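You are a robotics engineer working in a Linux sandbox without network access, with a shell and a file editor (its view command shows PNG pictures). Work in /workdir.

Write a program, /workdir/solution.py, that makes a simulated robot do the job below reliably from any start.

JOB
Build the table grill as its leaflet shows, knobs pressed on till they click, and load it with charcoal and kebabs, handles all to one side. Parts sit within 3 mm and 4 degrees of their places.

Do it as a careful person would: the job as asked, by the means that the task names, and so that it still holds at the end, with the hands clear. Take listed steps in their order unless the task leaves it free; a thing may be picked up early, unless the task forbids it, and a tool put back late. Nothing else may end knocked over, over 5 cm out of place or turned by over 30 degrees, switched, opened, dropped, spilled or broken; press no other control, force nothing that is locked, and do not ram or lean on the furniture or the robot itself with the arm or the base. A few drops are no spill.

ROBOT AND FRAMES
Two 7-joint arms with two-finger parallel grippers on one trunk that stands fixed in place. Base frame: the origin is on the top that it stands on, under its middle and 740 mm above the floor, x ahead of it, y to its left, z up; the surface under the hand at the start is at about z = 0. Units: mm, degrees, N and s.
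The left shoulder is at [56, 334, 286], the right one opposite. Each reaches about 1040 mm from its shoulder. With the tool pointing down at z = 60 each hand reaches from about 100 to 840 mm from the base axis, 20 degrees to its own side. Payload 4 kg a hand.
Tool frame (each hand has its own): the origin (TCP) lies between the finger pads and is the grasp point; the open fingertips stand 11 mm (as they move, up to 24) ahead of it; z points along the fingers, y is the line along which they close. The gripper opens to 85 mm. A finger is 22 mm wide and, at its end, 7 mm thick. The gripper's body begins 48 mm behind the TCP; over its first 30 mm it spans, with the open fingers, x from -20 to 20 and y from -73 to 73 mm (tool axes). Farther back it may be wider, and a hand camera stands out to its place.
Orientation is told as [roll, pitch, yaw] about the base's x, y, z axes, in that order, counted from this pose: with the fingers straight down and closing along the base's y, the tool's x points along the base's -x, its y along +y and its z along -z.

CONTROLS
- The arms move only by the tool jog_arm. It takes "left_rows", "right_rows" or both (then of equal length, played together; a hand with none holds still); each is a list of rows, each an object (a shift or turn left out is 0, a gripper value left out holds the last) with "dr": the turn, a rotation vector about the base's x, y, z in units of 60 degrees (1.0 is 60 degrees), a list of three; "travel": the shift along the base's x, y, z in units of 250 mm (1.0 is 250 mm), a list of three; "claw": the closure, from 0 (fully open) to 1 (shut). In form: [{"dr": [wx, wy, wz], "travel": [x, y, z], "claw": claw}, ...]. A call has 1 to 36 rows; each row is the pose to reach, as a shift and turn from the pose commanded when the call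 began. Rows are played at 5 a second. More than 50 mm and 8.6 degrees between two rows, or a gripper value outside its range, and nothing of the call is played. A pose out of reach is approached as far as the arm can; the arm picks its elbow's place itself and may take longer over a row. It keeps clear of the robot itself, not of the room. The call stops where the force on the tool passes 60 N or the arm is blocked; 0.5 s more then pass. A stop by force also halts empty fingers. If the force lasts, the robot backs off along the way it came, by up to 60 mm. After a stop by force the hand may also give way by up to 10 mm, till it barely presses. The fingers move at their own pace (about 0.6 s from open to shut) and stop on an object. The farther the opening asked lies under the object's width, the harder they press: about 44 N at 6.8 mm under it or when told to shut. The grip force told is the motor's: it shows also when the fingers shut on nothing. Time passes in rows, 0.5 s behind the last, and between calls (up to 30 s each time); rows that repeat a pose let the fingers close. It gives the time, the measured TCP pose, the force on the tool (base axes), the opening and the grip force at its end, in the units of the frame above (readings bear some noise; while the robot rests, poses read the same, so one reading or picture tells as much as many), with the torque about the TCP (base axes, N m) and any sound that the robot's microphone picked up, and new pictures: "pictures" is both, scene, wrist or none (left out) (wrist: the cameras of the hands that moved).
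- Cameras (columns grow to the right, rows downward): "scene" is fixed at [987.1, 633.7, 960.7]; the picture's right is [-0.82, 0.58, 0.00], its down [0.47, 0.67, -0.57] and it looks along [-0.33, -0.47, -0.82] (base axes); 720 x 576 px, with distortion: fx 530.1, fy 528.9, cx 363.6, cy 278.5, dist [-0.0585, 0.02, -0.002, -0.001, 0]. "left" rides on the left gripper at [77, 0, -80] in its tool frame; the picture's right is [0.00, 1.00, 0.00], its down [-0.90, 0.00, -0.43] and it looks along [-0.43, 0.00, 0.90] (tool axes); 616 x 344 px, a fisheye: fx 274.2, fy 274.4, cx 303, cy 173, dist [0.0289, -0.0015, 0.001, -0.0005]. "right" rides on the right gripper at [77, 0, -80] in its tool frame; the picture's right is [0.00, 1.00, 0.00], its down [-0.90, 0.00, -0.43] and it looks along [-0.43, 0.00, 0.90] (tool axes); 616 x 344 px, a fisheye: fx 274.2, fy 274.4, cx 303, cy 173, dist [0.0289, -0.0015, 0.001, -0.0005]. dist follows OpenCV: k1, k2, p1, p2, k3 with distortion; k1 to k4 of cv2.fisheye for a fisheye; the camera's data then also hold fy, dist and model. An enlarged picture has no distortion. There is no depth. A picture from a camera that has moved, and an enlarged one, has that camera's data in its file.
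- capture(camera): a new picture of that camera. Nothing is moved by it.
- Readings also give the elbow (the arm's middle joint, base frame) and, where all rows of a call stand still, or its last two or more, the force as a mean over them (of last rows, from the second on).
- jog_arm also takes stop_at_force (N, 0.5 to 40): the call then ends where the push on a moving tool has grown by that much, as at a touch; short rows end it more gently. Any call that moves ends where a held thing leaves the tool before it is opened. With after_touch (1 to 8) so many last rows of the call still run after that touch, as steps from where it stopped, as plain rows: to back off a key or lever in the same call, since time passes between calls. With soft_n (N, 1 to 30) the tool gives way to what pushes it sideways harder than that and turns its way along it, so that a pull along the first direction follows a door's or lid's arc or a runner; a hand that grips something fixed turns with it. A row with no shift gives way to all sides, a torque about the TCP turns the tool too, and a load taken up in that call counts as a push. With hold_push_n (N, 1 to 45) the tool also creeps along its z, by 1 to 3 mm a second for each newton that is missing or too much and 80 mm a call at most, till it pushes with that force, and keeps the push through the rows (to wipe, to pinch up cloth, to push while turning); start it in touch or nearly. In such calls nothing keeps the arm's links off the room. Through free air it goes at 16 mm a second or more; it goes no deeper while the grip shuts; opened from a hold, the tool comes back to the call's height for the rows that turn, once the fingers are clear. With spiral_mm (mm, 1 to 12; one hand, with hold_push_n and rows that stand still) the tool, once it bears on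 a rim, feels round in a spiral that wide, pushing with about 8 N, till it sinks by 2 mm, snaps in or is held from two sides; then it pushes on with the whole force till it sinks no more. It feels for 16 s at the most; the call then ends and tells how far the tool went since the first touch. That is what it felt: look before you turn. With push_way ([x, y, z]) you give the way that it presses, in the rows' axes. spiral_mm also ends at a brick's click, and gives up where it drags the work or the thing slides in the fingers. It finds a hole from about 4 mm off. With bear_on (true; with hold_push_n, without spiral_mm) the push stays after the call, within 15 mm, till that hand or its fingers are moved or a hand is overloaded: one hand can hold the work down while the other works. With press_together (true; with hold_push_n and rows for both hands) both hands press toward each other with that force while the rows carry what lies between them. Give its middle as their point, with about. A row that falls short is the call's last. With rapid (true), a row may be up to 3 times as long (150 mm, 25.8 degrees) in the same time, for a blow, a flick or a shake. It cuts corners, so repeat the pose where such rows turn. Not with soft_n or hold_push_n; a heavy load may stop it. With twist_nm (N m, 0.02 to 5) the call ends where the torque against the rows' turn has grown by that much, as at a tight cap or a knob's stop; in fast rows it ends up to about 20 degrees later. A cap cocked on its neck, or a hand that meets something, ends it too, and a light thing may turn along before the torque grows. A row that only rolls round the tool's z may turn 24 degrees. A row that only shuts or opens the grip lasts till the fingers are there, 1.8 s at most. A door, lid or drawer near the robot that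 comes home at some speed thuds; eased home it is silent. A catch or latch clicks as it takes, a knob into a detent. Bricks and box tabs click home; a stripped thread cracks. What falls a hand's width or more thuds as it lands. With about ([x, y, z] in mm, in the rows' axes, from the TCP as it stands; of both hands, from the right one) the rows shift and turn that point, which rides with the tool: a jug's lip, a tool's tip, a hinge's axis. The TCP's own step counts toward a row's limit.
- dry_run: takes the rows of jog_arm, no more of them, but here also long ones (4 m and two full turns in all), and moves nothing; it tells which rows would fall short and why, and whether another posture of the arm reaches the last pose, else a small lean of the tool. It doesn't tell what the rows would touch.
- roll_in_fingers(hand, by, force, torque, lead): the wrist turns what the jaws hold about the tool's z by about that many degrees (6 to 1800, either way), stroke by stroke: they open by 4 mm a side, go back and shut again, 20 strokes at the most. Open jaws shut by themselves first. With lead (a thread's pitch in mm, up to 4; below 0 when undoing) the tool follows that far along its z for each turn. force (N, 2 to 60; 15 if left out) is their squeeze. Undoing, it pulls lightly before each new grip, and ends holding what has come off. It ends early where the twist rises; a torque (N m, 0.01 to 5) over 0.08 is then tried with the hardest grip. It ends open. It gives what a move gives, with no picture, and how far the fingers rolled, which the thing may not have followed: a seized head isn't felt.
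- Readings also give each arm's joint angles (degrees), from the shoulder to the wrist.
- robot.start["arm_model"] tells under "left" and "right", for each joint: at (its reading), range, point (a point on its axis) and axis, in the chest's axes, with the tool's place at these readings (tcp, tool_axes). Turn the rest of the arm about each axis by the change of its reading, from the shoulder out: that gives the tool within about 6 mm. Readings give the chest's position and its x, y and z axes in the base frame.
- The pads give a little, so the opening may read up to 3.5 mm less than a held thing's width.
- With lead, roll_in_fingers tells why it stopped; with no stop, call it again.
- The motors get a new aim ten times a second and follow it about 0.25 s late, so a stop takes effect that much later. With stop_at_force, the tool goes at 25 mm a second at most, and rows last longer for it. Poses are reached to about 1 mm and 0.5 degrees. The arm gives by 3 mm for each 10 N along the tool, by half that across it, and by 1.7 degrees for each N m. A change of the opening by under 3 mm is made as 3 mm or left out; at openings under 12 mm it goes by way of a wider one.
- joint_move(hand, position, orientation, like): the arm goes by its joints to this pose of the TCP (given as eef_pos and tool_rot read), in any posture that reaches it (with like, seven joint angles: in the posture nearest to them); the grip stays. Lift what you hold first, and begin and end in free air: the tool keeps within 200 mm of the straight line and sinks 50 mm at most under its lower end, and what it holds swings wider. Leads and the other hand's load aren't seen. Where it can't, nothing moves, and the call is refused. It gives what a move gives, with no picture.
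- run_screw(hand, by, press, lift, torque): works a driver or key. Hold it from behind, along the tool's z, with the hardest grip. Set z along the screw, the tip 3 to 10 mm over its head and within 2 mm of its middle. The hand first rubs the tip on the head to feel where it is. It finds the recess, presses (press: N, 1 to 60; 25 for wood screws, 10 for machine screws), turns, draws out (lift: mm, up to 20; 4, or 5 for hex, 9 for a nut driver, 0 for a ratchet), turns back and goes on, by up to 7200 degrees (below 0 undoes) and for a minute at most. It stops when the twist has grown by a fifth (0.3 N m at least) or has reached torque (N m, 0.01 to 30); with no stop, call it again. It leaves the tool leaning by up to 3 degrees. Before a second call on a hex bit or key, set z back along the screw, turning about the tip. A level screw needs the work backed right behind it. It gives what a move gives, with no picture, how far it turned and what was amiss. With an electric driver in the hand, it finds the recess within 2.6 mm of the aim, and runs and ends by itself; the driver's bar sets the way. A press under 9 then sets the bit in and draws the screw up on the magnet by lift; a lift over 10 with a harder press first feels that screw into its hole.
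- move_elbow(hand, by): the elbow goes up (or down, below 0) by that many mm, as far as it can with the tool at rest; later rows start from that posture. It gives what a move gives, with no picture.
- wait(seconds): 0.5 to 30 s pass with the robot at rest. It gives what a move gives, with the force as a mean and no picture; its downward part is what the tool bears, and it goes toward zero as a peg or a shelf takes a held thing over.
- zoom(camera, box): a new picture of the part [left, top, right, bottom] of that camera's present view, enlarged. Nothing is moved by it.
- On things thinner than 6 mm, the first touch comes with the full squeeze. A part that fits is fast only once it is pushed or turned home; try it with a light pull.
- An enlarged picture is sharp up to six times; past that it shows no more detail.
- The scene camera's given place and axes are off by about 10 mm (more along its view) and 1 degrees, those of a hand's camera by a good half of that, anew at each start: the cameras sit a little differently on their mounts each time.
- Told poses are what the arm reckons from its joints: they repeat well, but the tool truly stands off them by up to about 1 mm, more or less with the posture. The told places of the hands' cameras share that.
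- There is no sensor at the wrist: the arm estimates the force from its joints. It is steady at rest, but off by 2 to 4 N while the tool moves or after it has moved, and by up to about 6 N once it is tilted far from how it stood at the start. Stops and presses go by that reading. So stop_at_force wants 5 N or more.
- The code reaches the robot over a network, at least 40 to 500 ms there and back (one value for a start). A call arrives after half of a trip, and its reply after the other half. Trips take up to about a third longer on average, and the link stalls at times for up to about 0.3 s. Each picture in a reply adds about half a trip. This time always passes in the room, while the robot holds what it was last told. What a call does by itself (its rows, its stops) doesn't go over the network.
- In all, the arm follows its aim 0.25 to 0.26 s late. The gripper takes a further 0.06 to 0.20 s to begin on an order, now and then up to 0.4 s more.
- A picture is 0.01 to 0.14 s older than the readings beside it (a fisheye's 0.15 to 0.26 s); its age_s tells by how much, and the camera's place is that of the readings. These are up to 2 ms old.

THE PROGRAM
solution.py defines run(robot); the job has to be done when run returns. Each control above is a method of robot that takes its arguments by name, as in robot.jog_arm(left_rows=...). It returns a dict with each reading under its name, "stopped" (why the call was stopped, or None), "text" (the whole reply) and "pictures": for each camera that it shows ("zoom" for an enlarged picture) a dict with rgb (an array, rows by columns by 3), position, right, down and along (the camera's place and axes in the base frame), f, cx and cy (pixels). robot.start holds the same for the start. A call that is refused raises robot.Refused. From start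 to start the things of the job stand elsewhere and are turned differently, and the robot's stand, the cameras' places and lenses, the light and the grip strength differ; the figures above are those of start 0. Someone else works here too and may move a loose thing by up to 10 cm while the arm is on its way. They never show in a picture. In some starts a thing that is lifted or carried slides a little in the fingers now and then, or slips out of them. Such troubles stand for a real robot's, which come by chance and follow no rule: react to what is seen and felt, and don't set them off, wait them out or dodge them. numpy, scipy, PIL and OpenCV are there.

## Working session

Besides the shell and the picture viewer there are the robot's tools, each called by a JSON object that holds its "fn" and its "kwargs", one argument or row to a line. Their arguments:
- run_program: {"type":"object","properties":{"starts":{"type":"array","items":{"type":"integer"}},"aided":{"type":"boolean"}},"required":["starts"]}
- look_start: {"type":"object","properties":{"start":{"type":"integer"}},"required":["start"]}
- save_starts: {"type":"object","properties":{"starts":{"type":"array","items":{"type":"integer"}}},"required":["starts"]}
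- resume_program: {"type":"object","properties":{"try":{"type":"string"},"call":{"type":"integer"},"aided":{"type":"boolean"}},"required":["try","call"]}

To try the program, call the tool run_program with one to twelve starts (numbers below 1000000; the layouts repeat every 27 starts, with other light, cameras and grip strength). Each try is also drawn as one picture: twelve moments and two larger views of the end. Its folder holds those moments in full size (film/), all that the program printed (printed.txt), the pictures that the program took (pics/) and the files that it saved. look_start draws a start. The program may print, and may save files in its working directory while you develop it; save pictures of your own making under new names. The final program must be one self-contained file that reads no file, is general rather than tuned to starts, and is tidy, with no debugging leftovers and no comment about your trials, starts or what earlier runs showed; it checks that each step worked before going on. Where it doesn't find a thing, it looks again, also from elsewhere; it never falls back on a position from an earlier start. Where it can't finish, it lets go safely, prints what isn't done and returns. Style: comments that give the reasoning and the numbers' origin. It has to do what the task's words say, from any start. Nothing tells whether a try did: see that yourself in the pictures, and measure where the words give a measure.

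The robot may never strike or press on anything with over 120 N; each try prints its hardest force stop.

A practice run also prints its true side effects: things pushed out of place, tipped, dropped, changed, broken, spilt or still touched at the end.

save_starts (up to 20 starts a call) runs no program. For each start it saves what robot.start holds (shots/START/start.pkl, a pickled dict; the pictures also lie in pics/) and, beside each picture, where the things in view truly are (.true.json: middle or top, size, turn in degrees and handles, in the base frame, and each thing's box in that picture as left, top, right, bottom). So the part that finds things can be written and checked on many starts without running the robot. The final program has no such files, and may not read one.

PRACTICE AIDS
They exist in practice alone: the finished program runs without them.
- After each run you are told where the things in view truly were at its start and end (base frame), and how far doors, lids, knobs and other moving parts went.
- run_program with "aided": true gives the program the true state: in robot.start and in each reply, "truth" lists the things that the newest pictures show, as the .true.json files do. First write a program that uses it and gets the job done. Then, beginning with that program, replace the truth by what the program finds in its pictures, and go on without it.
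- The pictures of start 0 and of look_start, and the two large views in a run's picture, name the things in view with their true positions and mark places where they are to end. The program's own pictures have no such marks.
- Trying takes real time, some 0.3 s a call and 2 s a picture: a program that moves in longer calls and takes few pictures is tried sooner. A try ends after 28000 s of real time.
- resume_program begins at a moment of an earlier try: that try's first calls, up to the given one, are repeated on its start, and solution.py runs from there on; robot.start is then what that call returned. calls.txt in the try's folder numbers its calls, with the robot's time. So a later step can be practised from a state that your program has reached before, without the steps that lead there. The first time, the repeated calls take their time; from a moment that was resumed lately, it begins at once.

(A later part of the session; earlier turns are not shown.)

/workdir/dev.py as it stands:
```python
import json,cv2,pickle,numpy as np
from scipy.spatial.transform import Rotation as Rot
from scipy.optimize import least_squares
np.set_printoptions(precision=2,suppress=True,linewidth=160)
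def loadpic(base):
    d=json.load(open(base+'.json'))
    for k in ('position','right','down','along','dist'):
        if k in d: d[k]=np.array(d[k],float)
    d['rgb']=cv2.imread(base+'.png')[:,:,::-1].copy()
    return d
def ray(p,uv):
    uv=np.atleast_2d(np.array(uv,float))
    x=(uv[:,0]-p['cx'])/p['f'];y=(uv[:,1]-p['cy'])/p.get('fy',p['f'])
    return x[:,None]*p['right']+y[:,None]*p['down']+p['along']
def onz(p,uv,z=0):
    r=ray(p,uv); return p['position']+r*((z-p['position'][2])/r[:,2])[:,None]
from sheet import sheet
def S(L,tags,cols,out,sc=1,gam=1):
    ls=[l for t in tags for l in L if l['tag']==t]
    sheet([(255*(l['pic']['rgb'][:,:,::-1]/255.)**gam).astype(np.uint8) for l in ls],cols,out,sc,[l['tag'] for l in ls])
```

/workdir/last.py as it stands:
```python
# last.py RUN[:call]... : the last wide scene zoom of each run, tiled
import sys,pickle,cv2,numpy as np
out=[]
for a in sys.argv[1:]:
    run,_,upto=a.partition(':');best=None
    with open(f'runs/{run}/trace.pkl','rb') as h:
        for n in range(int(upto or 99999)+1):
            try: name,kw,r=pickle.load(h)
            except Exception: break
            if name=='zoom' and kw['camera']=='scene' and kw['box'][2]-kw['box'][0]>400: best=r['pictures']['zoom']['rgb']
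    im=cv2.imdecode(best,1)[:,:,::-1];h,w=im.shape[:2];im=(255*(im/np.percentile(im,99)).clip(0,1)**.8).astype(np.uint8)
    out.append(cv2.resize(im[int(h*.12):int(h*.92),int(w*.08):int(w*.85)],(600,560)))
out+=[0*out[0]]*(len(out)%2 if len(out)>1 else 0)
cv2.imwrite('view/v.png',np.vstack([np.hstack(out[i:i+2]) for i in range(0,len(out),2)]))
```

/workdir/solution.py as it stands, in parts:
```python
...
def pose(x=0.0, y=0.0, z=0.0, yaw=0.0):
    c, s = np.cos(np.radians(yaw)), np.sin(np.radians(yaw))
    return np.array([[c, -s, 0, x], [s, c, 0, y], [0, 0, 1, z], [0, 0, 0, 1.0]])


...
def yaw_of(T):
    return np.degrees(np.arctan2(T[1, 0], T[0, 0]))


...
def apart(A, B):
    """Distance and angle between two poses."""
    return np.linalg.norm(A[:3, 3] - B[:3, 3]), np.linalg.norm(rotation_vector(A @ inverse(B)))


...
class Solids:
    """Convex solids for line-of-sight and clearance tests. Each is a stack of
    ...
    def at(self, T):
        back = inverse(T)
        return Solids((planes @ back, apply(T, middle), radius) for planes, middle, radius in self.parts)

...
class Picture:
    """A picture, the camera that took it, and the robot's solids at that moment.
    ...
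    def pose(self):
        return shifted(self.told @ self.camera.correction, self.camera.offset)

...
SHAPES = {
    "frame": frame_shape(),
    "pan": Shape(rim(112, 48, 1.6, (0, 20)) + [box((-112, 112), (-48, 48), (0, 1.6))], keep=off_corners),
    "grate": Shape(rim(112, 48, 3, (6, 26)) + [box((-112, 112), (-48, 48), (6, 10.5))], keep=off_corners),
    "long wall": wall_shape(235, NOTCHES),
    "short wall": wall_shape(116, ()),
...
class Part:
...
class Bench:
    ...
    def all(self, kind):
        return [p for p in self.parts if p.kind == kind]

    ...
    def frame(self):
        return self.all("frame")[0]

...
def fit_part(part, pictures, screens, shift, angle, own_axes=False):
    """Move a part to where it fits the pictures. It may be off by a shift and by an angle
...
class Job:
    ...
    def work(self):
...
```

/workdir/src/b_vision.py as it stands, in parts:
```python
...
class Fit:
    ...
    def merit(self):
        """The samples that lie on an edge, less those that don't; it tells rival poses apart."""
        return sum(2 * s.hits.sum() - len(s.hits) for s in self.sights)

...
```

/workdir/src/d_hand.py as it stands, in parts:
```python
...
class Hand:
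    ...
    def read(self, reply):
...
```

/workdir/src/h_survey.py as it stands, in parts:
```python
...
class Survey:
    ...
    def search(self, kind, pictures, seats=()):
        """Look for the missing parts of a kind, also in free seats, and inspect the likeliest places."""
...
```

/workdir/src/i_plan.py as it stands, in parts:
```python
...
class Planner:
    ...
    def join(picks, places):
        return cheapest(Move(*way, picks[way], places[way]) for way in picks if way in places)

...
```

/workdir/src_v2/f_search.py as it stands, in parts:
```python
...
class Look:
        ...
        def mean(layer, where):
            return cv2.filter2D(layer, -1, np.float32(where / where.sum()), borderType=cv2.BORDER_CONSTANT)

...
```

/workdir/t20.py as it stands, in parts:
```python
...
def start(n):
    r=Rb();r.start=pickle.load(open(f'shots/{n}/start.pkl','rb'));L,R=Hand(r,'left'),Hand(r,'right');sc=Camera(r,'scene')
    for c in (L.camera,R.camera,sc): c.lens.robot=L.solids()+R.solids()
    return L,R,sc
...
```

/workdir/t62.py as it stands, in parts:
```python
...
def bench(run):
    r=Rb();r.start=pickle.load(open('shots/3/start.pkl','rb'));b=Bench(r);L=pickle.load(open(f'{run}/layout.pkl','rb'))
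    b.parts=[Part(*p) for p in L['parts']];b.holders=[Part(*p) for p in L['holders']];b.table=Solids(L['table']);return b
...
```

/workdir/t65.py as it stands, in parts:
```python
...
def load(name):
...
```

```bash
cd /workdir; cat > t71.py <<'E'
# calls that fell short: the reply's words and the joints
import pickle,sys,re,numpy as np
for run in sys.argv[1:]:
    prev=None;k=0
    with open(f'runs/{run}/trace.pkl','rb') as h:
        n=-1
        while True:
            try: name,kw,r=pickle.load(h);n+=1
            except Exception: break
            if name=='jog_arm' and 'out of reach' in r['text']:
                side='left' if 'left_rows' in kw else 'right';k+=1
                if k<4:
                    print(run,n,len(kw[side+'_rows']),'rows from',prev[side+'_eef_pos'],prev[side+'_tool_rot'],prev[side+'_joint angles'],'\n   to',r[side+'_eef_pos'],r[side+'_tool_rot'],r[side+'_joint angles'],r[side+'_elbow'])
                    print('   ',[l[:330] for l in r['text'].split('\n') if 'reach' in l])
            if 'left_eef_pos' in r: prev=r
import dv
E
python t71.py 035_start74 035_start75 035_start78 2>&1 | grep -v "^Traceback\|File\|import"; python - <<'E'
import pickle
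s=pickle.load(open('/workdir/shots/12/start.pkl','rb'));print(s['arm_model']['left']['range'])
E
```

```text
035_start74 403 10 rows from [465.5, 495.5, 86.8] [-0.2, 0.4, -41.6] [-160.5, -77.4, -80.9, 103.9, -75.1, 95.5, -52.2] 
   to [457.9, 502.6, 89.2] [0.1, -23.1, -41.9] [-175.2, -70.9, -89.4, 113.0, -84.1, 102.9, -31.6] [457.0, 285.0, 417.3]
    ['left hand out of reach, approached as far as the arm can: row 5 (row 5: joint 1 at its end (1 is at the shoulder); short by 2.0 mm and 5.0 degrees)']
035_start74 445 11 rows from [397.7, 497.3, 128.2] [0.2, -29.9, 0.0] [-170.8, -66.5, -75.4, 138.4, -86.7, 101.0, -50.3] 
   to [409.9, 499.1, 120.3] [-1.4, -30.9, -8.8] [-175.5, -58.5, -88.7, 133.7, -86.0, 93.1, -42.5] [419.9, 290.1, 500.0]
    ['left hand out of reach, approached as far as the arm can: row 3 (row 3: joint 1 at its end (1 is at the shoulder); short by 4.0 mm and 3.0 degrees)']
035_start74 481 17 rows from [533.5, 496.6, 128.1] [-0.2, -30.0, -179.7] [-173.6, -78.3, -90.3, 51.8, -56.9, 116.7, 52.8] 
   to [516.6, 512.0, 129.0] [-2.0, -23.6, -158.3] [-175.2, -78.7, -84.3, 61.7, -65.1, 117.4, 42.7] [470.9, 284.0, 362.1]
    ['left hand out of reach, approached as far as the arm can: row 5 (row 5: joint 1, 6 at its end (1 is at the shoulder); short by 7.0 mm and 7.0 degrees)']
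035_start75 183 28 rows from [458.7, 423.9, 227.4] [-0.1, -30.4, 179.8] [-26.3, 44.4, -33.6, 70.4, 20.7, 102.2, -6.5] 
   to [240.2, 423.7, 229.0] [5.4, -26.0, -11.8] [-64.3, -23.0, 1.2, 145.2, -31.1, 50.4, -85.5] [-16.1, 184.0, 672.9]
    ['left hand out of reach, approached as far as the arm can: row 24 (row 24: joint 4 at its end (1 is at the shoulder); short by 4.0 mm and 3.0 degrees)']
035_start75 218 28 rows from [460.4, 421.7, 227.5] [0.0, -30.1, -179.7] [-33.8, 50.3, -53.2, 69.9, 30.4, 106.5, -17.1] 
   to [236.9, 423.8, 230.1] [3.7, -27.3, -8.2] [-113.5, -26.4, -22.2, 145.0, -40.7, 67.8, -60.5] [130.0, 154.2, 662.2]
    ['left hand out of reach, approached as far as the arm can: row 25 (row 25: joint 4 at its end (1 is at the shoulder); short by 9.0 mm and 7.0 degrees)']
035_start75 253 28 rows from [462.9, 424.5, 229.7] [0.1, -30.0, 179.7] [-35.3, 52.5, -58.6, 69.0, 33.7, 108.8, -19.1] 
   to [238.7, 424.0, 229.4] [4.0, -26.9, -9.0] [-106.9, -25.4, -20.2, 144.8, -40.2, 64.7, -64.1] [107.0, 154.0, 665.1]
    ['left hand out of reach, approached as far as the arm can: row 25 (row 25: joint 4 at its end (1 is at the shoulder); short by 11.0 mm and 9.0 degrees)']
035_start78 630 16 rows from [767.4, 421.8, 193.0] [0.1, 12.2, 175.5] [150.0, -69.4, 97.4, 45.7, 72.5, 87.2, -11.3] 
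   to [551.7, 33.3, 192.7] [0.2, 12.2, 176.6] [175.5, -60.8, 94.8, 84.0, 72.2, 85.4, -75.1] [423.9, 346.0, 496.8]
    ['left hand out of reach, approached as far as the arm can: row 13 (row 13: joint 1 at its end (1 is at the shoulder); short by 11.0 mm and 0.0 degrees)']
035_start78 738 13 rows from [761.0, 309.6, 192.7] [-0.2, 5.8, 175.9] [164.7, -72.9, 88.9, 35.6, 82.7, 99.1, -17.2] 
   to [564.8, 45.6, 191.9] [0.4, 6.3, 176.3] [175.4, -63.1, 94.6, 76.3, 68.5, 89.4, -67.2] [432.1, 348.1, 481.7]
    ['left hand out of reach, approached as far as the arm can: row 10 (row 10: joint 1 at its end (1 is at the shoulder); short by 28.0 mm and 0.0 degrees)']
035_start78 795 13 rows from [760.8, 309.8, 193.3] [0.1, 5.5, 175.6] [165.2, -68.4, 105.9, 34.8, 66.2, 93.7, -14.5] 
   to [567.3, 47.8, 193.2] [0.1, 6.5, 176.0] [175.3, -63.1, 94.5, 76.0, 68.8, 89.7, -66.7] [431.8, 347.8, 482.1]
    ['left hand out of reach, approached as far as the arm can: row 10 (row 10: joint 1 at its end (1 is at the shoulder); short by 31.0 mm and 0.0 degrees)']
[[-175.0, 175.0], [-126.0, 126.0], [-175.0, 175.0], [2.0, 145.0], [-175.0, 175.0], [-117.0, 117.0], [-175.0, 175.0]]
```

```bash
cd /workdir; python - <<'E'
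import glob,re,collections
d=collections.defaultdict(list)
for f in sorted(glob.glob('runs/02[4-9]*/dev.log')+glob.glob('runs/03*/dev.log')):
    s=int(re.search(r'start(\d+)',f).group(1));t=open(f).read()
    for m in re.findall(r"leaflet \['\[(\S+) (\S+) 0.0 \| (\S+) ",t)[:1]: d[s%27].append('%d:(%.0f,%.0f,%.0f)'%(s,*map(float,m)))
for k in sorted(d): print(k,' '.join(d[k]))
E
python - <<'E'
import pickle,glob,numpy as np
for f in sorted(glob.glob('/workdir/runs/03[0145]*/trace.pkl')):
    ev=[];st={'left':0,'right':0};mx={'left':0,'right':0}
    with open(f,'rb') as h:
        n=-1
        while True:
            try: name,kw,r=pickle.load(h);n+=1
            except Exception: break
            if 'left_joint angles' in r:
                for s in st:
                    a=r[s+'_joint angles'];w=abs(a[0])>90 and (2 if a[1]<0 else 1)
                    if w==2 and st[s]!=2: ev.append('%s%d+'%(s[0],n))
                    if w!=2 and st[s]==2: ev.append('%s%d-'%(s[0],n))
                    st[s]=w;mx[s]+=w==1
    print(f[14:25],' '.join(ev),mx)
E
```

```text
0 54:(354,75,0)
1 55:(375,94,2)
2 56:(349,60,1)
3 57:(357,27,-1)
4 58:(354,78,0)
5 59:(354,74,0)
6 60:(345,56,2)
7 7:(350,24,-2) 61:(350,25,-2) 61:(350,25,-2)
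8 62:(380,-28,-3)
9 63:(346,101,-1) 63:(346,101,-1)
10 64:(347,56,-1)
11 65:(382,71,-1)
12 12:(344,14,0) 66:(345,15,0) 66:(345,16,0)
13 67:(364,-22,-2) 67:(364,-22,-2) 40:(364,-19,-2)
14 68:(364,-14,3) 41:(364,-16,3)
15 69:(369,100,-5) 42:(368,101,-5)
16 70:(350,65,1) 43:(350,65,0)
17 71:(362,139,2) 44:(361,139,2)
18 18:(376,108,2) 72:(375,108,2) 45:(376,109,2)
19 19:(346,80,1) 73:(346,83,1)
20 47:(373,50,-1) 74:(374,54,-1)
21 48:(352,78,1) 75:(353,83,1)
22 49:(396,105,-1) 76:(398,218,-2)
23 50:(354,78,0) 77:(355,80,-0)
24 51:(356,77,0) 78:(356,78,0)
25 52:(354,76,0)
26 53:(349,93,-0)
030_start61  {'left': 0, 'right': 0}
030_start62  {'left': 0, 'right': 0}
030_start63  {'left': 0, 'right': 0}
030_start64  {'left': 0, 'right': 0}
030_start65  {'left': 0, 'right': 0}
030_start66  {'left': 0, 'right': 0}
030_start67  {'left': 0, 'right': 0}
030_start68  {'left': 0, 'right': 0}
030_start69  {'left': 0, 'right': 0}
030_start70  {'left': 0, 'right': 0}
030_start71  {'left': 0, 'right': 0}
030_start72  {'left': 0, 'right': 0}
031_start61  {'left': 0, 'right': 0}
031_start62  {'left': 0, 'right': 0}
031_start63  {'left': 0, 'right': 0}
031_start64  {'left': 1, 'right': 0}
031_start66  {'left': 0, 'right': 0}
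031_start67  {'left': 0, 'right': 0}
034_start40  {'left': 0, 'right': 0}
034_start41  {'left': 0, 'right': 0}
034_start42  {'left': 0, 'right': 0}
034_start43 l0+ l2- {'left': 0, 'right': 0}
034_start44  {'left': 0, 'right': 0}
034_start45  {'left': 0, 'right': 0}
035_start73  {'left': 0, 'right': 0}
035_start74 l146+ {'left': 0, 'right': 0}
035_start75 l187+ l188- l218+ l222- l253+ {'left': 0, 'right': 0}
035_start76  {'left': 0, 'right': 0}
035_start77 l256+ l696- l699+ {'left': 1, 'right': 0}
035_start78 l601+ l606- l609+ {'left': 1, 'right': 0}
```

```bash
cd /workdir; python last.py 035_start76 035_start77:100
```

```text
(no output)
```

View /workdir/view/v.png

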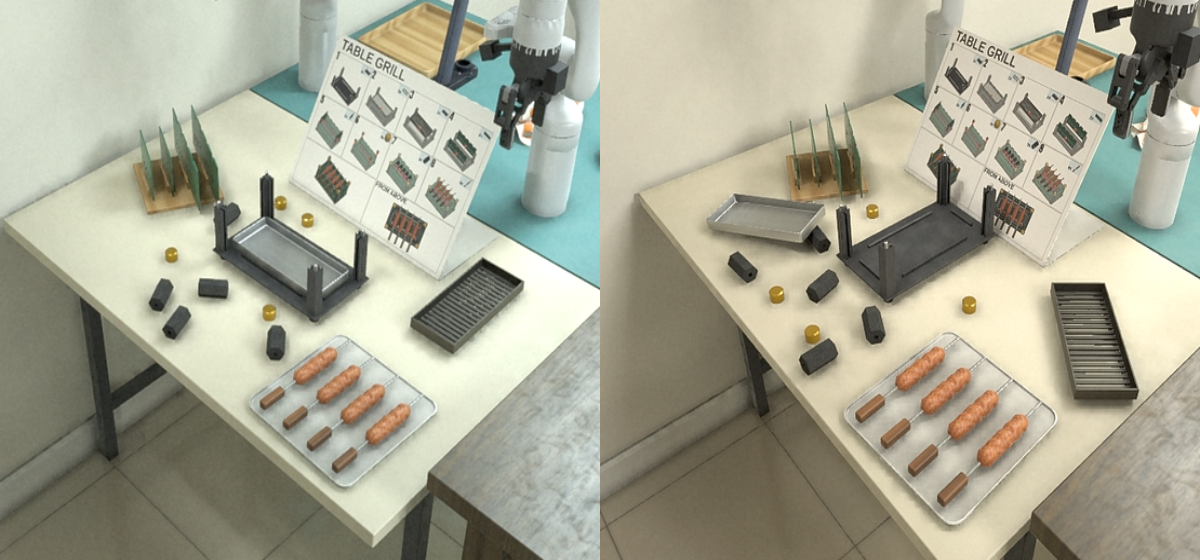

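```bash
cd /workdir; cat mock.py; cat t61.py | head -30; cat dv.py; cat t65.py | head -30; ls /tmp/cal | head
```

```text
# runs solution.py offline against a recorded trace (replays as long as the calls agree)
import sys,os,runpy
run=os.path.abspath(sys.argv[1]);os.makedirs('/tmp/mock',exist_ok=True);sol=os.path.abspath('solution.py');os.chdir('/tmp/mock')
g={'__name__':'m'};exec(compile(open(sol).read(),sol,'exec'),g)
g['REC']=g['Recorder'](None,run+'/trace.pkl',int(sys.argv[2]) if len(sys.argv)>2 else 99999,False)
try: g['_run'](g['REC'])
except g['EndOfRecord'] as e: print('end of record',e)
# t61.py RUN: replays a record with its own solution; runs the new askew search and the new free fit beside the old ones
import sys,os,glob,copy,time,numpy as np
run=os.path.abspath('runs/'+sys.argv[1]);d='/tmp/mock'+sys.argv[1];os.makedirs(d,exist_ok=True);what=sys.argv[3]
new={'__name__':'n'};exec(''.join(open(p).read() for p in sorted(glob.glob('src/*.py'))),new)
old=open(run+'/solution.py').read();os.chdir(d);g={'__name__':'m'};exec(old,g)
S=g['Survey'];os_=S.search;P=g['_p']
def conv(s):
    b=new['Bench'].__new__(new['Bench']);b.__dict__.update(s.bench.__dict__);n=new['Survey'](b);n.rounds=s.rounds;n.done=True;return n
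TR={}
ot=g['_truth']
def tr(r):
    ot(r)
    for t in r.get('truth',[]): TR.setdefault(t['name'],[]).append((g['REC'].n,t))
g['_truth']=tr
def truth(p):
    c=[t for k,v in TR.items() if p.kind.split()[0][:4] in k for n,t in v if n>g['REC'].n-14]
    t=min(c,key=lambda t:np.linalg.norm(t['centre']-p.middle),default=None)
    return t and 'TRUE d=%s yaw %s tilt %s'%(np.round(p.middle-t['centre']),t['yaw'],t.get('tilt'))
def search(s,kind,pics,seats=()):
    if 's' in what and s.done and g['COUNTS'][kind]>len(s.bench.all(kind)) and kind not in g['LIFTS']:
        t=time.time();n=conv(s);r,p=n.suggest_askew(kind,pics);print(g['REC'].n,'askew',kind,'%.2f'%r,P(p.pose),truth(p),n.has_room(p),n.has_its_tone(p,pics),'%.0fs'%(time.time()-t),flush=True)
    return os_(s,kind,pics,seats)
S.search=search
B=g['Bench'];ol=B.look_closely;K={}
def lc(b,parts,*a): K['r']=ol(b,parts,*a);return K['r']
B.look_closely=lc;oi=S.inspect
def insp(s,p):
    q=new['Part'](p.kind,p.pose.copy());r=oi(s,p)
    if 'i' in what:
        t=time.time();n=conv(s);f=new['fit_freely'](q,*K['r'],s.bench.screens())
from dev import *
import glob,time,os,sys
def src(which='abcdefghijklmnop',g=None):
    for p in sorted(glob.glob('src/*.py')):
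        if p[4] in which: exec(compile(open(p).read(),p,'exec'),globals())
src()
def run(robot): pass
exec(open('dev/trace.py').read())
def bgr(im,gam=.75): return (255*(np.clip(im[:,:,::-1],0,255)/255.)**gam).astype(np.uint8)
def draw(sights,k=1,gam=.7):
    out={}
    for s in sights:
        if id(s.picture) not in out:
            out[id(s.picture)]=cv2.resize(bgr(s.picture.smooth,gam),None,fx=k,fy=k,interpolation=cv2.INTER_CUBIC)
        im=out[id(s.picture)]
        for p,h in zip(s.pixels,getattr(s,'hits',np.ones(len(s.pixels)))):
            cv2.circle(im,tuple(np.round(((p+.5)*k-.5)*16).astype(int)),16,(0,255,0) if h else (0,0,255),-1,cv2.LINE_AA,4)
    return list(out.values())
def survey(n):
    import io,contextlib
    g=dict(globals());exec(open('dev/x2.py').read(),g)
    rec=Recorder(None,f'runs/008_start{n}/trace.pkl',999,False)
    with contextlib.redirect_stdout(io.StringIO()): L,R,sc=g['run'](rec)
    truth=json.load(open(f'shots/{n}/pics/000_scene.true.json'))['things']
    return L,R,sc,g['LOG'],truth
STARTS=[3,7,8,13,15,19,22,23,24,26]
def kind_of(name):
    for k,w in (('frame','frame'),('pan','pan'),('grate','grate'),('long wall','long'),('short wall','short'),('briquette','briq'),('kebab','kebab')):
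        if w in name: return k
def true_pose(t):
    k=kind_of(t['name']);x,y,_=t['centre'];z=t['foot_top_z'][0]
    if k=='kebab': return k,pose(x,y,z,t['yaw']-90)@pose(-19.5)
    if k=='briquette': return k,pose(x,y,z,t['yaw']+90)
    return k,pose(x,y,z,t['yaw'])
def calibrated(n):
    L,R,sc,LOG,truth=survey(n)
    c=pickle.load(open('calib.pkl','rb'))[n]
    L.camera.correction,R.camera.correction,sc.correction=c[:3]
    return L,R,sc,LOG,[true_pose(t) for t in truth if kind_of(t['name'])]
# t65.py: calibration data of each run: for each hand the wide pictures of the first round, the 4 close ones, the pads'
import sys,glob,pickle,os,copy,numpy as np,cv2
g={'__name__':'n'};exec(''.join(open(p).read() for p in sorted(glob.glob('src/*.py'))),g);globals().update({k:v for k,v in g.items() if k[0]!='_'})
np.set_printoptions(precision=2,suppress=True,linewidth=170)
def recs(f):
    out=[]
    with open(f,'rb') as h:
        while True:
            try: n,kw,r=pickle.load(h)
            except Exception: return out
            if 'pictures' in r: r['pictures']={k:{**p,'rgb':cv2.imdecode(p['rgb'],1)} for k,p in r['pictures'].items()}
            out.append((n,kw,r))
def load(name):
    R=recs(f'/tmp/cal/{name}.pkl');rb=type('R',(),{})();rb.start=R[0][2];D={}
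    for side in('right','left'):
        cam=Hand(rb,side).camera;wide=[Picture(r['pictures'][side],cam) for n,kw,r in R if n=='capture' and kw['camera']==side]
        z=[Picture(r['pictures']['zoom'],cam) for n,kw,r in R if n=='zoom' and kw['camera']==side]
        if len(z)>=5: D[side]=dict(cam=cam,wide=wide[:4],more=wide[4:8],close=z[:4],pads=z[4],gap=rb.start[side+'_finger_gap'])
    import re
    m=re.search(r'suggest frame 0 [\d.]+\[(.*?)\]',open(f'runs/{name}/dev.log').read());x,y,yaw=map(float,m.group(1).split())
    return D,pose(x,y,0,yaw),R
NAMES=sorted(os.path.basename(p)[:-4] for p in glob.glob('/tmp/cal/*.pkl'))
if __name__=='__main__':
    for name in (sys.argv[1:] or NAMES):
        D,F,R=load(name)
        for side,d in D.items():
            cam=d['cam'];align_with_pads(cam,d['wide']);a=difference(np.eye(4),cam.correction)
            F2,fit=calibrate_hand(cam,d['pads'],d['close'],F)
            print(name[4:],side[0],'rough',a[:3],'fine',difference(np.eye(4),cam.correction),'z %.1f'%F2[2,3],' '.join('%.2f'%s.hits.mean() for s in fit.sights),'f %.1f'%cam.lens.focal[0],flush=True)
024_start12.pkl
024_start18.pkl
024_start19.pkl
024_start7.pkl
028_start47.pkl
028_start48.pkl
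028_start49.pkl
028_start50.pkl
028_start51.pkl
028_start52.pkl
```

```bash
cd /workdir; cat > t72.py <<'E'
# t72.py RUN...: replays a record up to the leaflet search and keeps its inputs in /tmp/leaf
import sys,os,glob,pickle,numpy as np,cv2
os.makedirs('/tmp/leaf',exist_ok=True);os.makedirs('/tmp/mockl',exist_ok=True)
class Done(BaseException): pass
for name in sys.argv[1:]:
    run='/workdir/runs/'+name;os.chdir('/tmp/mockl');g={'__name__':'m'};exec(open(run+'/solution.py').read(),g)
    def fl(s,ov,pics):
        def pk(p): return dict(im=cv2.imencode('.png',np.clip(p.smooth+.5,0,255).astype(np.uint8))[1],size=p.size,focal=p.focal,centre=p.centre,model=p.model,dist=p.dist,pose=p.pose,robot=p.robot.parts)
        pickle.dump(dict(ov=[pk(p) for p in ov],pics=[pk(p) for p in pics],frame=s.bench.frame.pose),open(f'/tmp/leaf/{name}.pkl','wb'));raise Done
    g['Survey'].find_leaflet=fl
    g['REC']=g['Recorder'](None,run+'/trace.pkl',70,False)
    try: g['Job'](g['REC']).work()
    except Done: print(name,'ok',flush=True)
    except g['EndOfRecord'] as e: print(name,'end',e)
E
time (python t72.py 035_start76 035_start73 035_start74 035_start75 035_start77 035_start78 034_start40 034_start41 034_start42 > /tmp/a.txt & python t72.py 034_start43 034_start44 034_start45 031_start61 031_start62 031_start63 031_start64 031_start66 031_start67 030_start72 > /tmp/b.txt; wait); cat /tmp/a.txt /tmp/b.txt | tr '\n' ' '
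cat > t73.py <<'E'
import sys,glob,pickle,os,numpy as np,cv2,time
g={'__name__':'n'};exec(''.join(open(p).read() for p in sorted(glob.glob('src/*.py'))),g);globals().update({k:v for k,v in g.items() if k[0]!='_'})
np.set_printoptions(precision=1,suppress=True,linewidth=170)
class Cam: correction=np.eye(4);offset=np.zeros(3)
def un(d):
    p=Picture.__new__(Picture);p.smooth=cv2.imdecode(d['im'],1).astype(np.float32);p.__dict__.update({k:d[k] for k in('size','focal','centre','model','dist')});p.told=d['pose'];p.camera=Cam;p.robot=Solids(d['robot']);return p
def load(name):
    d=pickle.load(open(f'/tmp/leaf/{name}.pkl','rb'));return [un(p) for p in d['ov']],[un(p) for p in d['pics']],d['frame']
NAMES=sorted(os.path.basename(p)[:-4] for p in glob.glob('/tmp/leaf/*.pkl'))
if __name__=='__main__':
    for name in sys.argv[1:]:
        ov,pics,F=load(name);screens=SHAPES['frame'].at(F);rated=[];print(name)
        for x,y in itertools.product((310,390),range(-200,401,60)):
            l=Part('leaflet',pose(x,y));f0=fit_part(l,ov,screens,(35,30,0),(0,0,8));a=np.r_[l.pose[:2,3],yaw_of(l.pose)]
            if all(apart(l.pose,o.pose)[0]>10 for _,o in rated):
                f=fit_part(l,ov+pics,screens,(8,8,0),(0,0,1.5));rated.append((f,l))
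                print('  ',(x,y),a,'%.2f'%f0.support,'->',np.r_[l.pose[:2,3],yaw_of(l.pose)],'%.2f %d'%(f.support,f.count))
E
python t73.py 035_start76
```

```text
035_start76 ok 035_start73 ok 035_start74 ok 035_start75 ok 035_start77 ok 035_start78 ok 034_start40 ok 034_start41 ok 034_start42 ok 034_start43 ok 034_start44 ok 034_start45 ok 031_start61 ok 031_start62 ok 031_start63 ok 031_start64 ok 031_start66 ok 031_start67 ok 030_start72 ok 035_start76
   (310, -200) [ 206.9 -217.2   -3.2] 0.45 -> [ 201.2 -210.    -0.3] 0.40 693
   (310, -140) [ 207.2 -120.7   -2. ] 0.44 -> [ 202.9 -122.6   -0.9] 0.37 836
   (310, -80) [385.8 -95.2   0.7] 0.36 -> [ 388.6 -100.1   -1.8] 0.49 1072
   (310, -20) [374.8 -27.   -2.2] 0.45 -> [390.6 -19.5  -2.1] 0.55 1227
   (310, 40) [384.1 103.    0.1] 0.82 -> [394.9 106.5  -1.5] 0.72 1180
   (310, 100) [379.8 101.1  -1.8] 0.68 -> [394.9 106.7  -1.5] 0.72 1179
   (310, 160) [382.7 185.1  -1. ] 0.82 -> [397.4 191.4  -1.7] 0.66 1249
   (310, 220) [382.2 184.4  -1.6] 0.80 -> [397.4 191.8  -1.7] 0.66 1248
   (310, 280) [389.2 270.9  -5.3] 0.68 -> [401.2 261.6  -2.6] 0.54 1249
   (310, 340) [202.1 328.6   0.1] 0.59 -> [201.  333.7  -0.3] 0.49 747
   (310, 400) [381.1 424.4   1.5] 0.59 -> [385.8 429.1   3.9] 0.52 893
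   (390, -200) [ 422.2 -179.9   16.8] 0.26 -> [ 422.3 -178.8   16.7] 0.31 1149
   (390, -140) [ 405.  -183.2    5.5] 0.27 -> [ 396.1 -197.5    2. ] 0.32 964
   (390, -80) [375.1 -27.7  -2.2] 0.45 -> [390.6 -19.5  -2.1] 0.55 1228
   (390, -20) [375.4 -26.6  -2.1] 0.43 -> [390.6 -19.5  -2. ] 0.55 1227
   (390, 40) [384.2 103.    0.1] 0.82 -> [394.8 106.5  -1.5] 0.72 1180
   (390, 100) [384.2 103.1   0.1] 0.83 -> [394.9 106.6  -1.5] 0.72 1179
   (390, 160) [382.8 184.9  -1.3] 0.79 -> [397.4 191.8  -1.7] 0.66 1248
   (390, 220) [383.  186.2  -0.9] 0.85 -> [397.4 191.7  -1.7] 0.66 1247
   (390, 280) [383.8 212.   -2.5] 0.76 -> [398.1 217.5  -1.7] 0.68 1282
   (390, 340) [393.  387.4  -3.6] 0.62 -> [400.1 395.6  -0.4] 0.54 1008
real	3m26.920s
user	6m30.924s
sys	0m2.191s
```

```bash
cd /workdir; cat > t74.py <<'E'
from t73 import *
def sides(f):
    p=np.vstack([s.shape.points[s.index] for s in f.sights]);h=np.concatenate([s.hits for s in f.sights])
    m=[p[:,1]<-209,p[:,1]>209,p[:,2]<1,p[:,2]>256]
    return np.array([h[k].mean() if k.any() else 0 for k in m]),[int(k.sum()) for k in m]
for name in sys.argv[1:] or NAMES:
    ov,pics,F=load(name);screens=SHAPES['frame'].at(F);rated=[]
    for x,y in itertools.product((310,390),range(-200,401,60)):
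        l=Part('leaflet',pose(x,y));f0=fit_part(l,ov,screens,(35,30,0),(0,0,8))
        if all(apart(l.pose,o.pose)[0]>10 for _,o in rated):
            f=fit_part(l,ov+pics,screens,(8,8,0),(0,0,1.5));rated.append((f,l))
    out=[]
    for f,l in sorted(rated,key=lambda r:-r[0].merit()):
        if all(apart(l.pose,o.pose)[0]>10 for _,o in out): out.append((f,l))
    print(name)
    for f,l in out[:3]: s,n=sides(f);print('   ',np.r_[l.pose[:2,3],yaw_of(l.pose)],'%.2f %d merit %d'%(f.support,f.count,f.merit()),(100*s).astype(int),n,flush=True)
E
N=($(ls /tmp/leaf | sed 's/.pkl//')); (python t74.py ${N[@]:0:10} > /tmp/a.txt & python t74.py ${N[@]:10} > /tmp/b.txt; wait); cat /tmp/a.txt /tmp/b.txt
```

```text
030_start72
    [375.1 107.5   2.2] 0.81 1188 merit 810 [82 55 95 29] [303, 207, 719, 169]
    [379.1 -23.1   1.6] 0.67 1249 merit 464 [21 66 87 37] [204, 339, 699, 182]
    [381.6 -99.6   1.6] 0.64 1139 merit 358 [16 64 81 36] [177, 365, 657, 167]
031_start61
    [350.2  25.2  -2.2] 0.71 1301 merit 629 [79 44 86 40] [249, 275, 745, 194]
    [ 344.8 -104.5   -2.4] 0.59 1150 merit 256 [ 8 65 73 42] [169, 358, 666, 185]
    [354.4 115.3  -2.6] 0.61 1276 merit 233 [59 24 73 32] [304, 219, 740, 182]
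031_start62
    [380.5 -28.1  -3.4] 0.74 1271 merit 769 [92 56 87 44] [225, 355, 729, 198]
    [386.8  81.2  -3.6] 0.57 1291 merit 89 [74  2 66 28] [302, 239, 760, 184]
    [385.5  59.4  -3.6] 0.55 1359 merit 35 [62  3 68 30] [284, 263, 758, 194]
031_start63
    [345.7 101.1  -0.9] 0.65 1230 merit 566 [63 35 90 43] [271, 232, 727, 202]
    [347.2 211.   -0.9] 0.54 1164 merit 202 [72  7 71 24] [343, 188, 669, 156]
    [346.9 184.7  -0.9] 0.55 1214 merit 165 [56  8 76 25] [332, 187, 689, 177]
031_start64
    [347.4  55.9  -0.6] 0.67 1290 merit 522 [72 47 82 36] [255, 236, 730, 197]
    [349.1 170.9  -0.6] 0.62 1268 merit 309 [70 44 71 20] [355, 238, 681, 167]
    [348.8 145.2  -0.8] 0.61 1270 merit 230 [59 35 73 23] [350, 227, 695, 172]
031_start66
    [344.7  15.6   0.2] 0.74 1257 merit 623 [45 50 97 38] [236, 234, 721, 192]
    [344.8 -90.7   0.2] 0.62 1113 merit 339 [ 5 67 79 44] [156, 341, 654, 198]
    [344.5 126.8   0.1] 0.65 1214 merit 328 [74 25 76 23] [294, 204, 714, 180]
031_start67
    [363.7 -21.6  -1.6] 0.75 1227 merit 698 [73 50 97 35] [205, 308, 688, 181]
    [ 360.6 -127.8   -1.5] 0.65 1036 merit 459 [ 8 73 86 46] [173, 378, 597, 165]
    [ 358.1 -228.7   -1.4] 0.57 900 merit 335 [17 86 68 51] [179, 347, 528, 139]
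034_start40
    [363.7 -19.4  -1.7] 0.69 1319 merit 605 [41 57 95 37] [234, 339, 709, 205]
    [ 360.3 -128.    -1.5] 0.64 1101 merit 451 [ 8 74 85 42] [179, 377, 637, 188]
    [ 357.6 -228.5   -1.6] 0.56 1005 merit 325 [18 85 65 53] [208, 366, 586, 149]
034_start41
    [364.1 -16.2   2.6] 0.80 1222 merit 831 [63 70 97 42] [216, 256, 734, 159]
    [ 368.5 -120.9    2.2] 0.61 1149 merit 371 [ 5 71 79 42] [183, 367, 677, 158]
    [360.2  72.7   2.4] 0.65 1255 merit 301 [62  8 80 34] [267, 223, 750, 145]
034_start42
    [367.8 100.7  -5.3] 0.73 1248 merit 711 [36 73 97 41] [296, 251, 745, 175]
    [389.6 308.2  -6.4] 0.70 1220 merit 427 [83 15 87  9] [364, 259, 661, 157]
    [375.9 186.8  -5.4] 0.65 1311 merit 323 [55  9 90 20] [361, 247, 708, 151]
034_start43
    [350.1  64.7   0.3] 0.72 1290 merit 617 [35 69 92 43] [290, 238, 744, 155]
    [349.8 179.3   0.2] 0.62 1209 merit 229 [70  7 75 21] [350, 227, 694, 136]
    [349.8 151.9   0.2] 0.63 1230 merit 220 [59  4 79 27] [333, 222, 714, 139]
034_start44
    [361.  139.    2.1] 0.73 1296 merit 759 [71 48 94 42] [336, 233, 732, 178]
    [357.3 249.1   1.8] 0.68 1237 merit 388 [72 17 85 25] [343, 269, 683, 147]
    [356.4 277.4   1.8] 0.65 1234 merit 280 [48 31 85 20] [355, 271, 674, 142]
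034_start45
    [376.1 109.1   2.1] 0.82 1215 merit 964 [91 60 97 40] [302, 225, 740, 171]
    [379.2   0.9   1.9] 0.66 1254 merit 457 [15 68 87 41] [226, 264, 731, 182]
    [380.  -23.1   1.9] 0.66 1261 merit 420 [18 61 85 40] [198, 320, 720, 182]
035_start73
    [346.3  82.6   0.6] 0.79 1253 merit 845 [69 74 96 42] [242, 254, 706, 195]
    [347.2 -26.6   0.5] 0.59 1275 merit 319 [ 2 76 78 48] [237, 324, 666, 204]
    [345.1 192.9   0.6] 0.63 1336 merit 302 [80 10 78 22] [348, 278, 703, 171]
035_start74
    [374.   54.4  -0.9] 0.77 1333 merit 857 [96 47 92 42] [268, 263, 760, 190]
    [371.6 -52.5  -1.1] 0.59 1237 merit 311 [ 8 68 74 44] [187, 364, 708, 190]
    [376.  166.5  -1. ] 0.62 1315 merit 298 [68 39 72 20] [354, 246, 715, 179]
035_start75
    [353.4  82.8   0.9] 0.70 1207 merit 598 [51 46 96 40] [286, 214, 691, 207]
    [351.5 193.8   0.9] 0.66 1182 merit 364 [73 27 81 20] [359, 211, 627, 185]
    [354.6 -26.2   0.7] 0.61 1247 merit 355 [10 75 80 43] [223, 300, 668, 208]
035_start76
    [394.9 106.7  -1.5] 0.72 1179 merit 538 [40 55 92 33] [291, 210, 732, 157]
    [398.1 217.5  -1.7] 0.68 1282 merit 447 [68 36 84 20] [340, 256, 687, 154]
    [397.4 191.8  -1.7] 0.66 1248 merit 382 [59 30 84 24] [330, 236, 699, 151]
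035_start77
    [355.   80.3  -0.2] 0.72 1112 merit 568 [40 81 95 41] [265, 272, 535, 202]
    [355.  189.8  -0. ] 0.60 1063 merit 148 [73 23 74 22] [307, 262, 488, 179]
    [354.6 -28.5  -0.2] 0.50 1078 merit 139 [ 5 75 70 39] [234, 350, 524, 211]
035_start78
    [356.1  77.9   0.5] 0.67 1277 merit 619 [81 49 87 34] [288, 279, 683, 211]
    [355.8 -31.3   0. ] 0.52 1329 merit 110 [ 3 68 68 42] [265, 376, 681, 202]
    [355.6 158.9   0.2] 0.56 1266 merit 86 [57  7 75 26] [292, 263, 691, 186]
```

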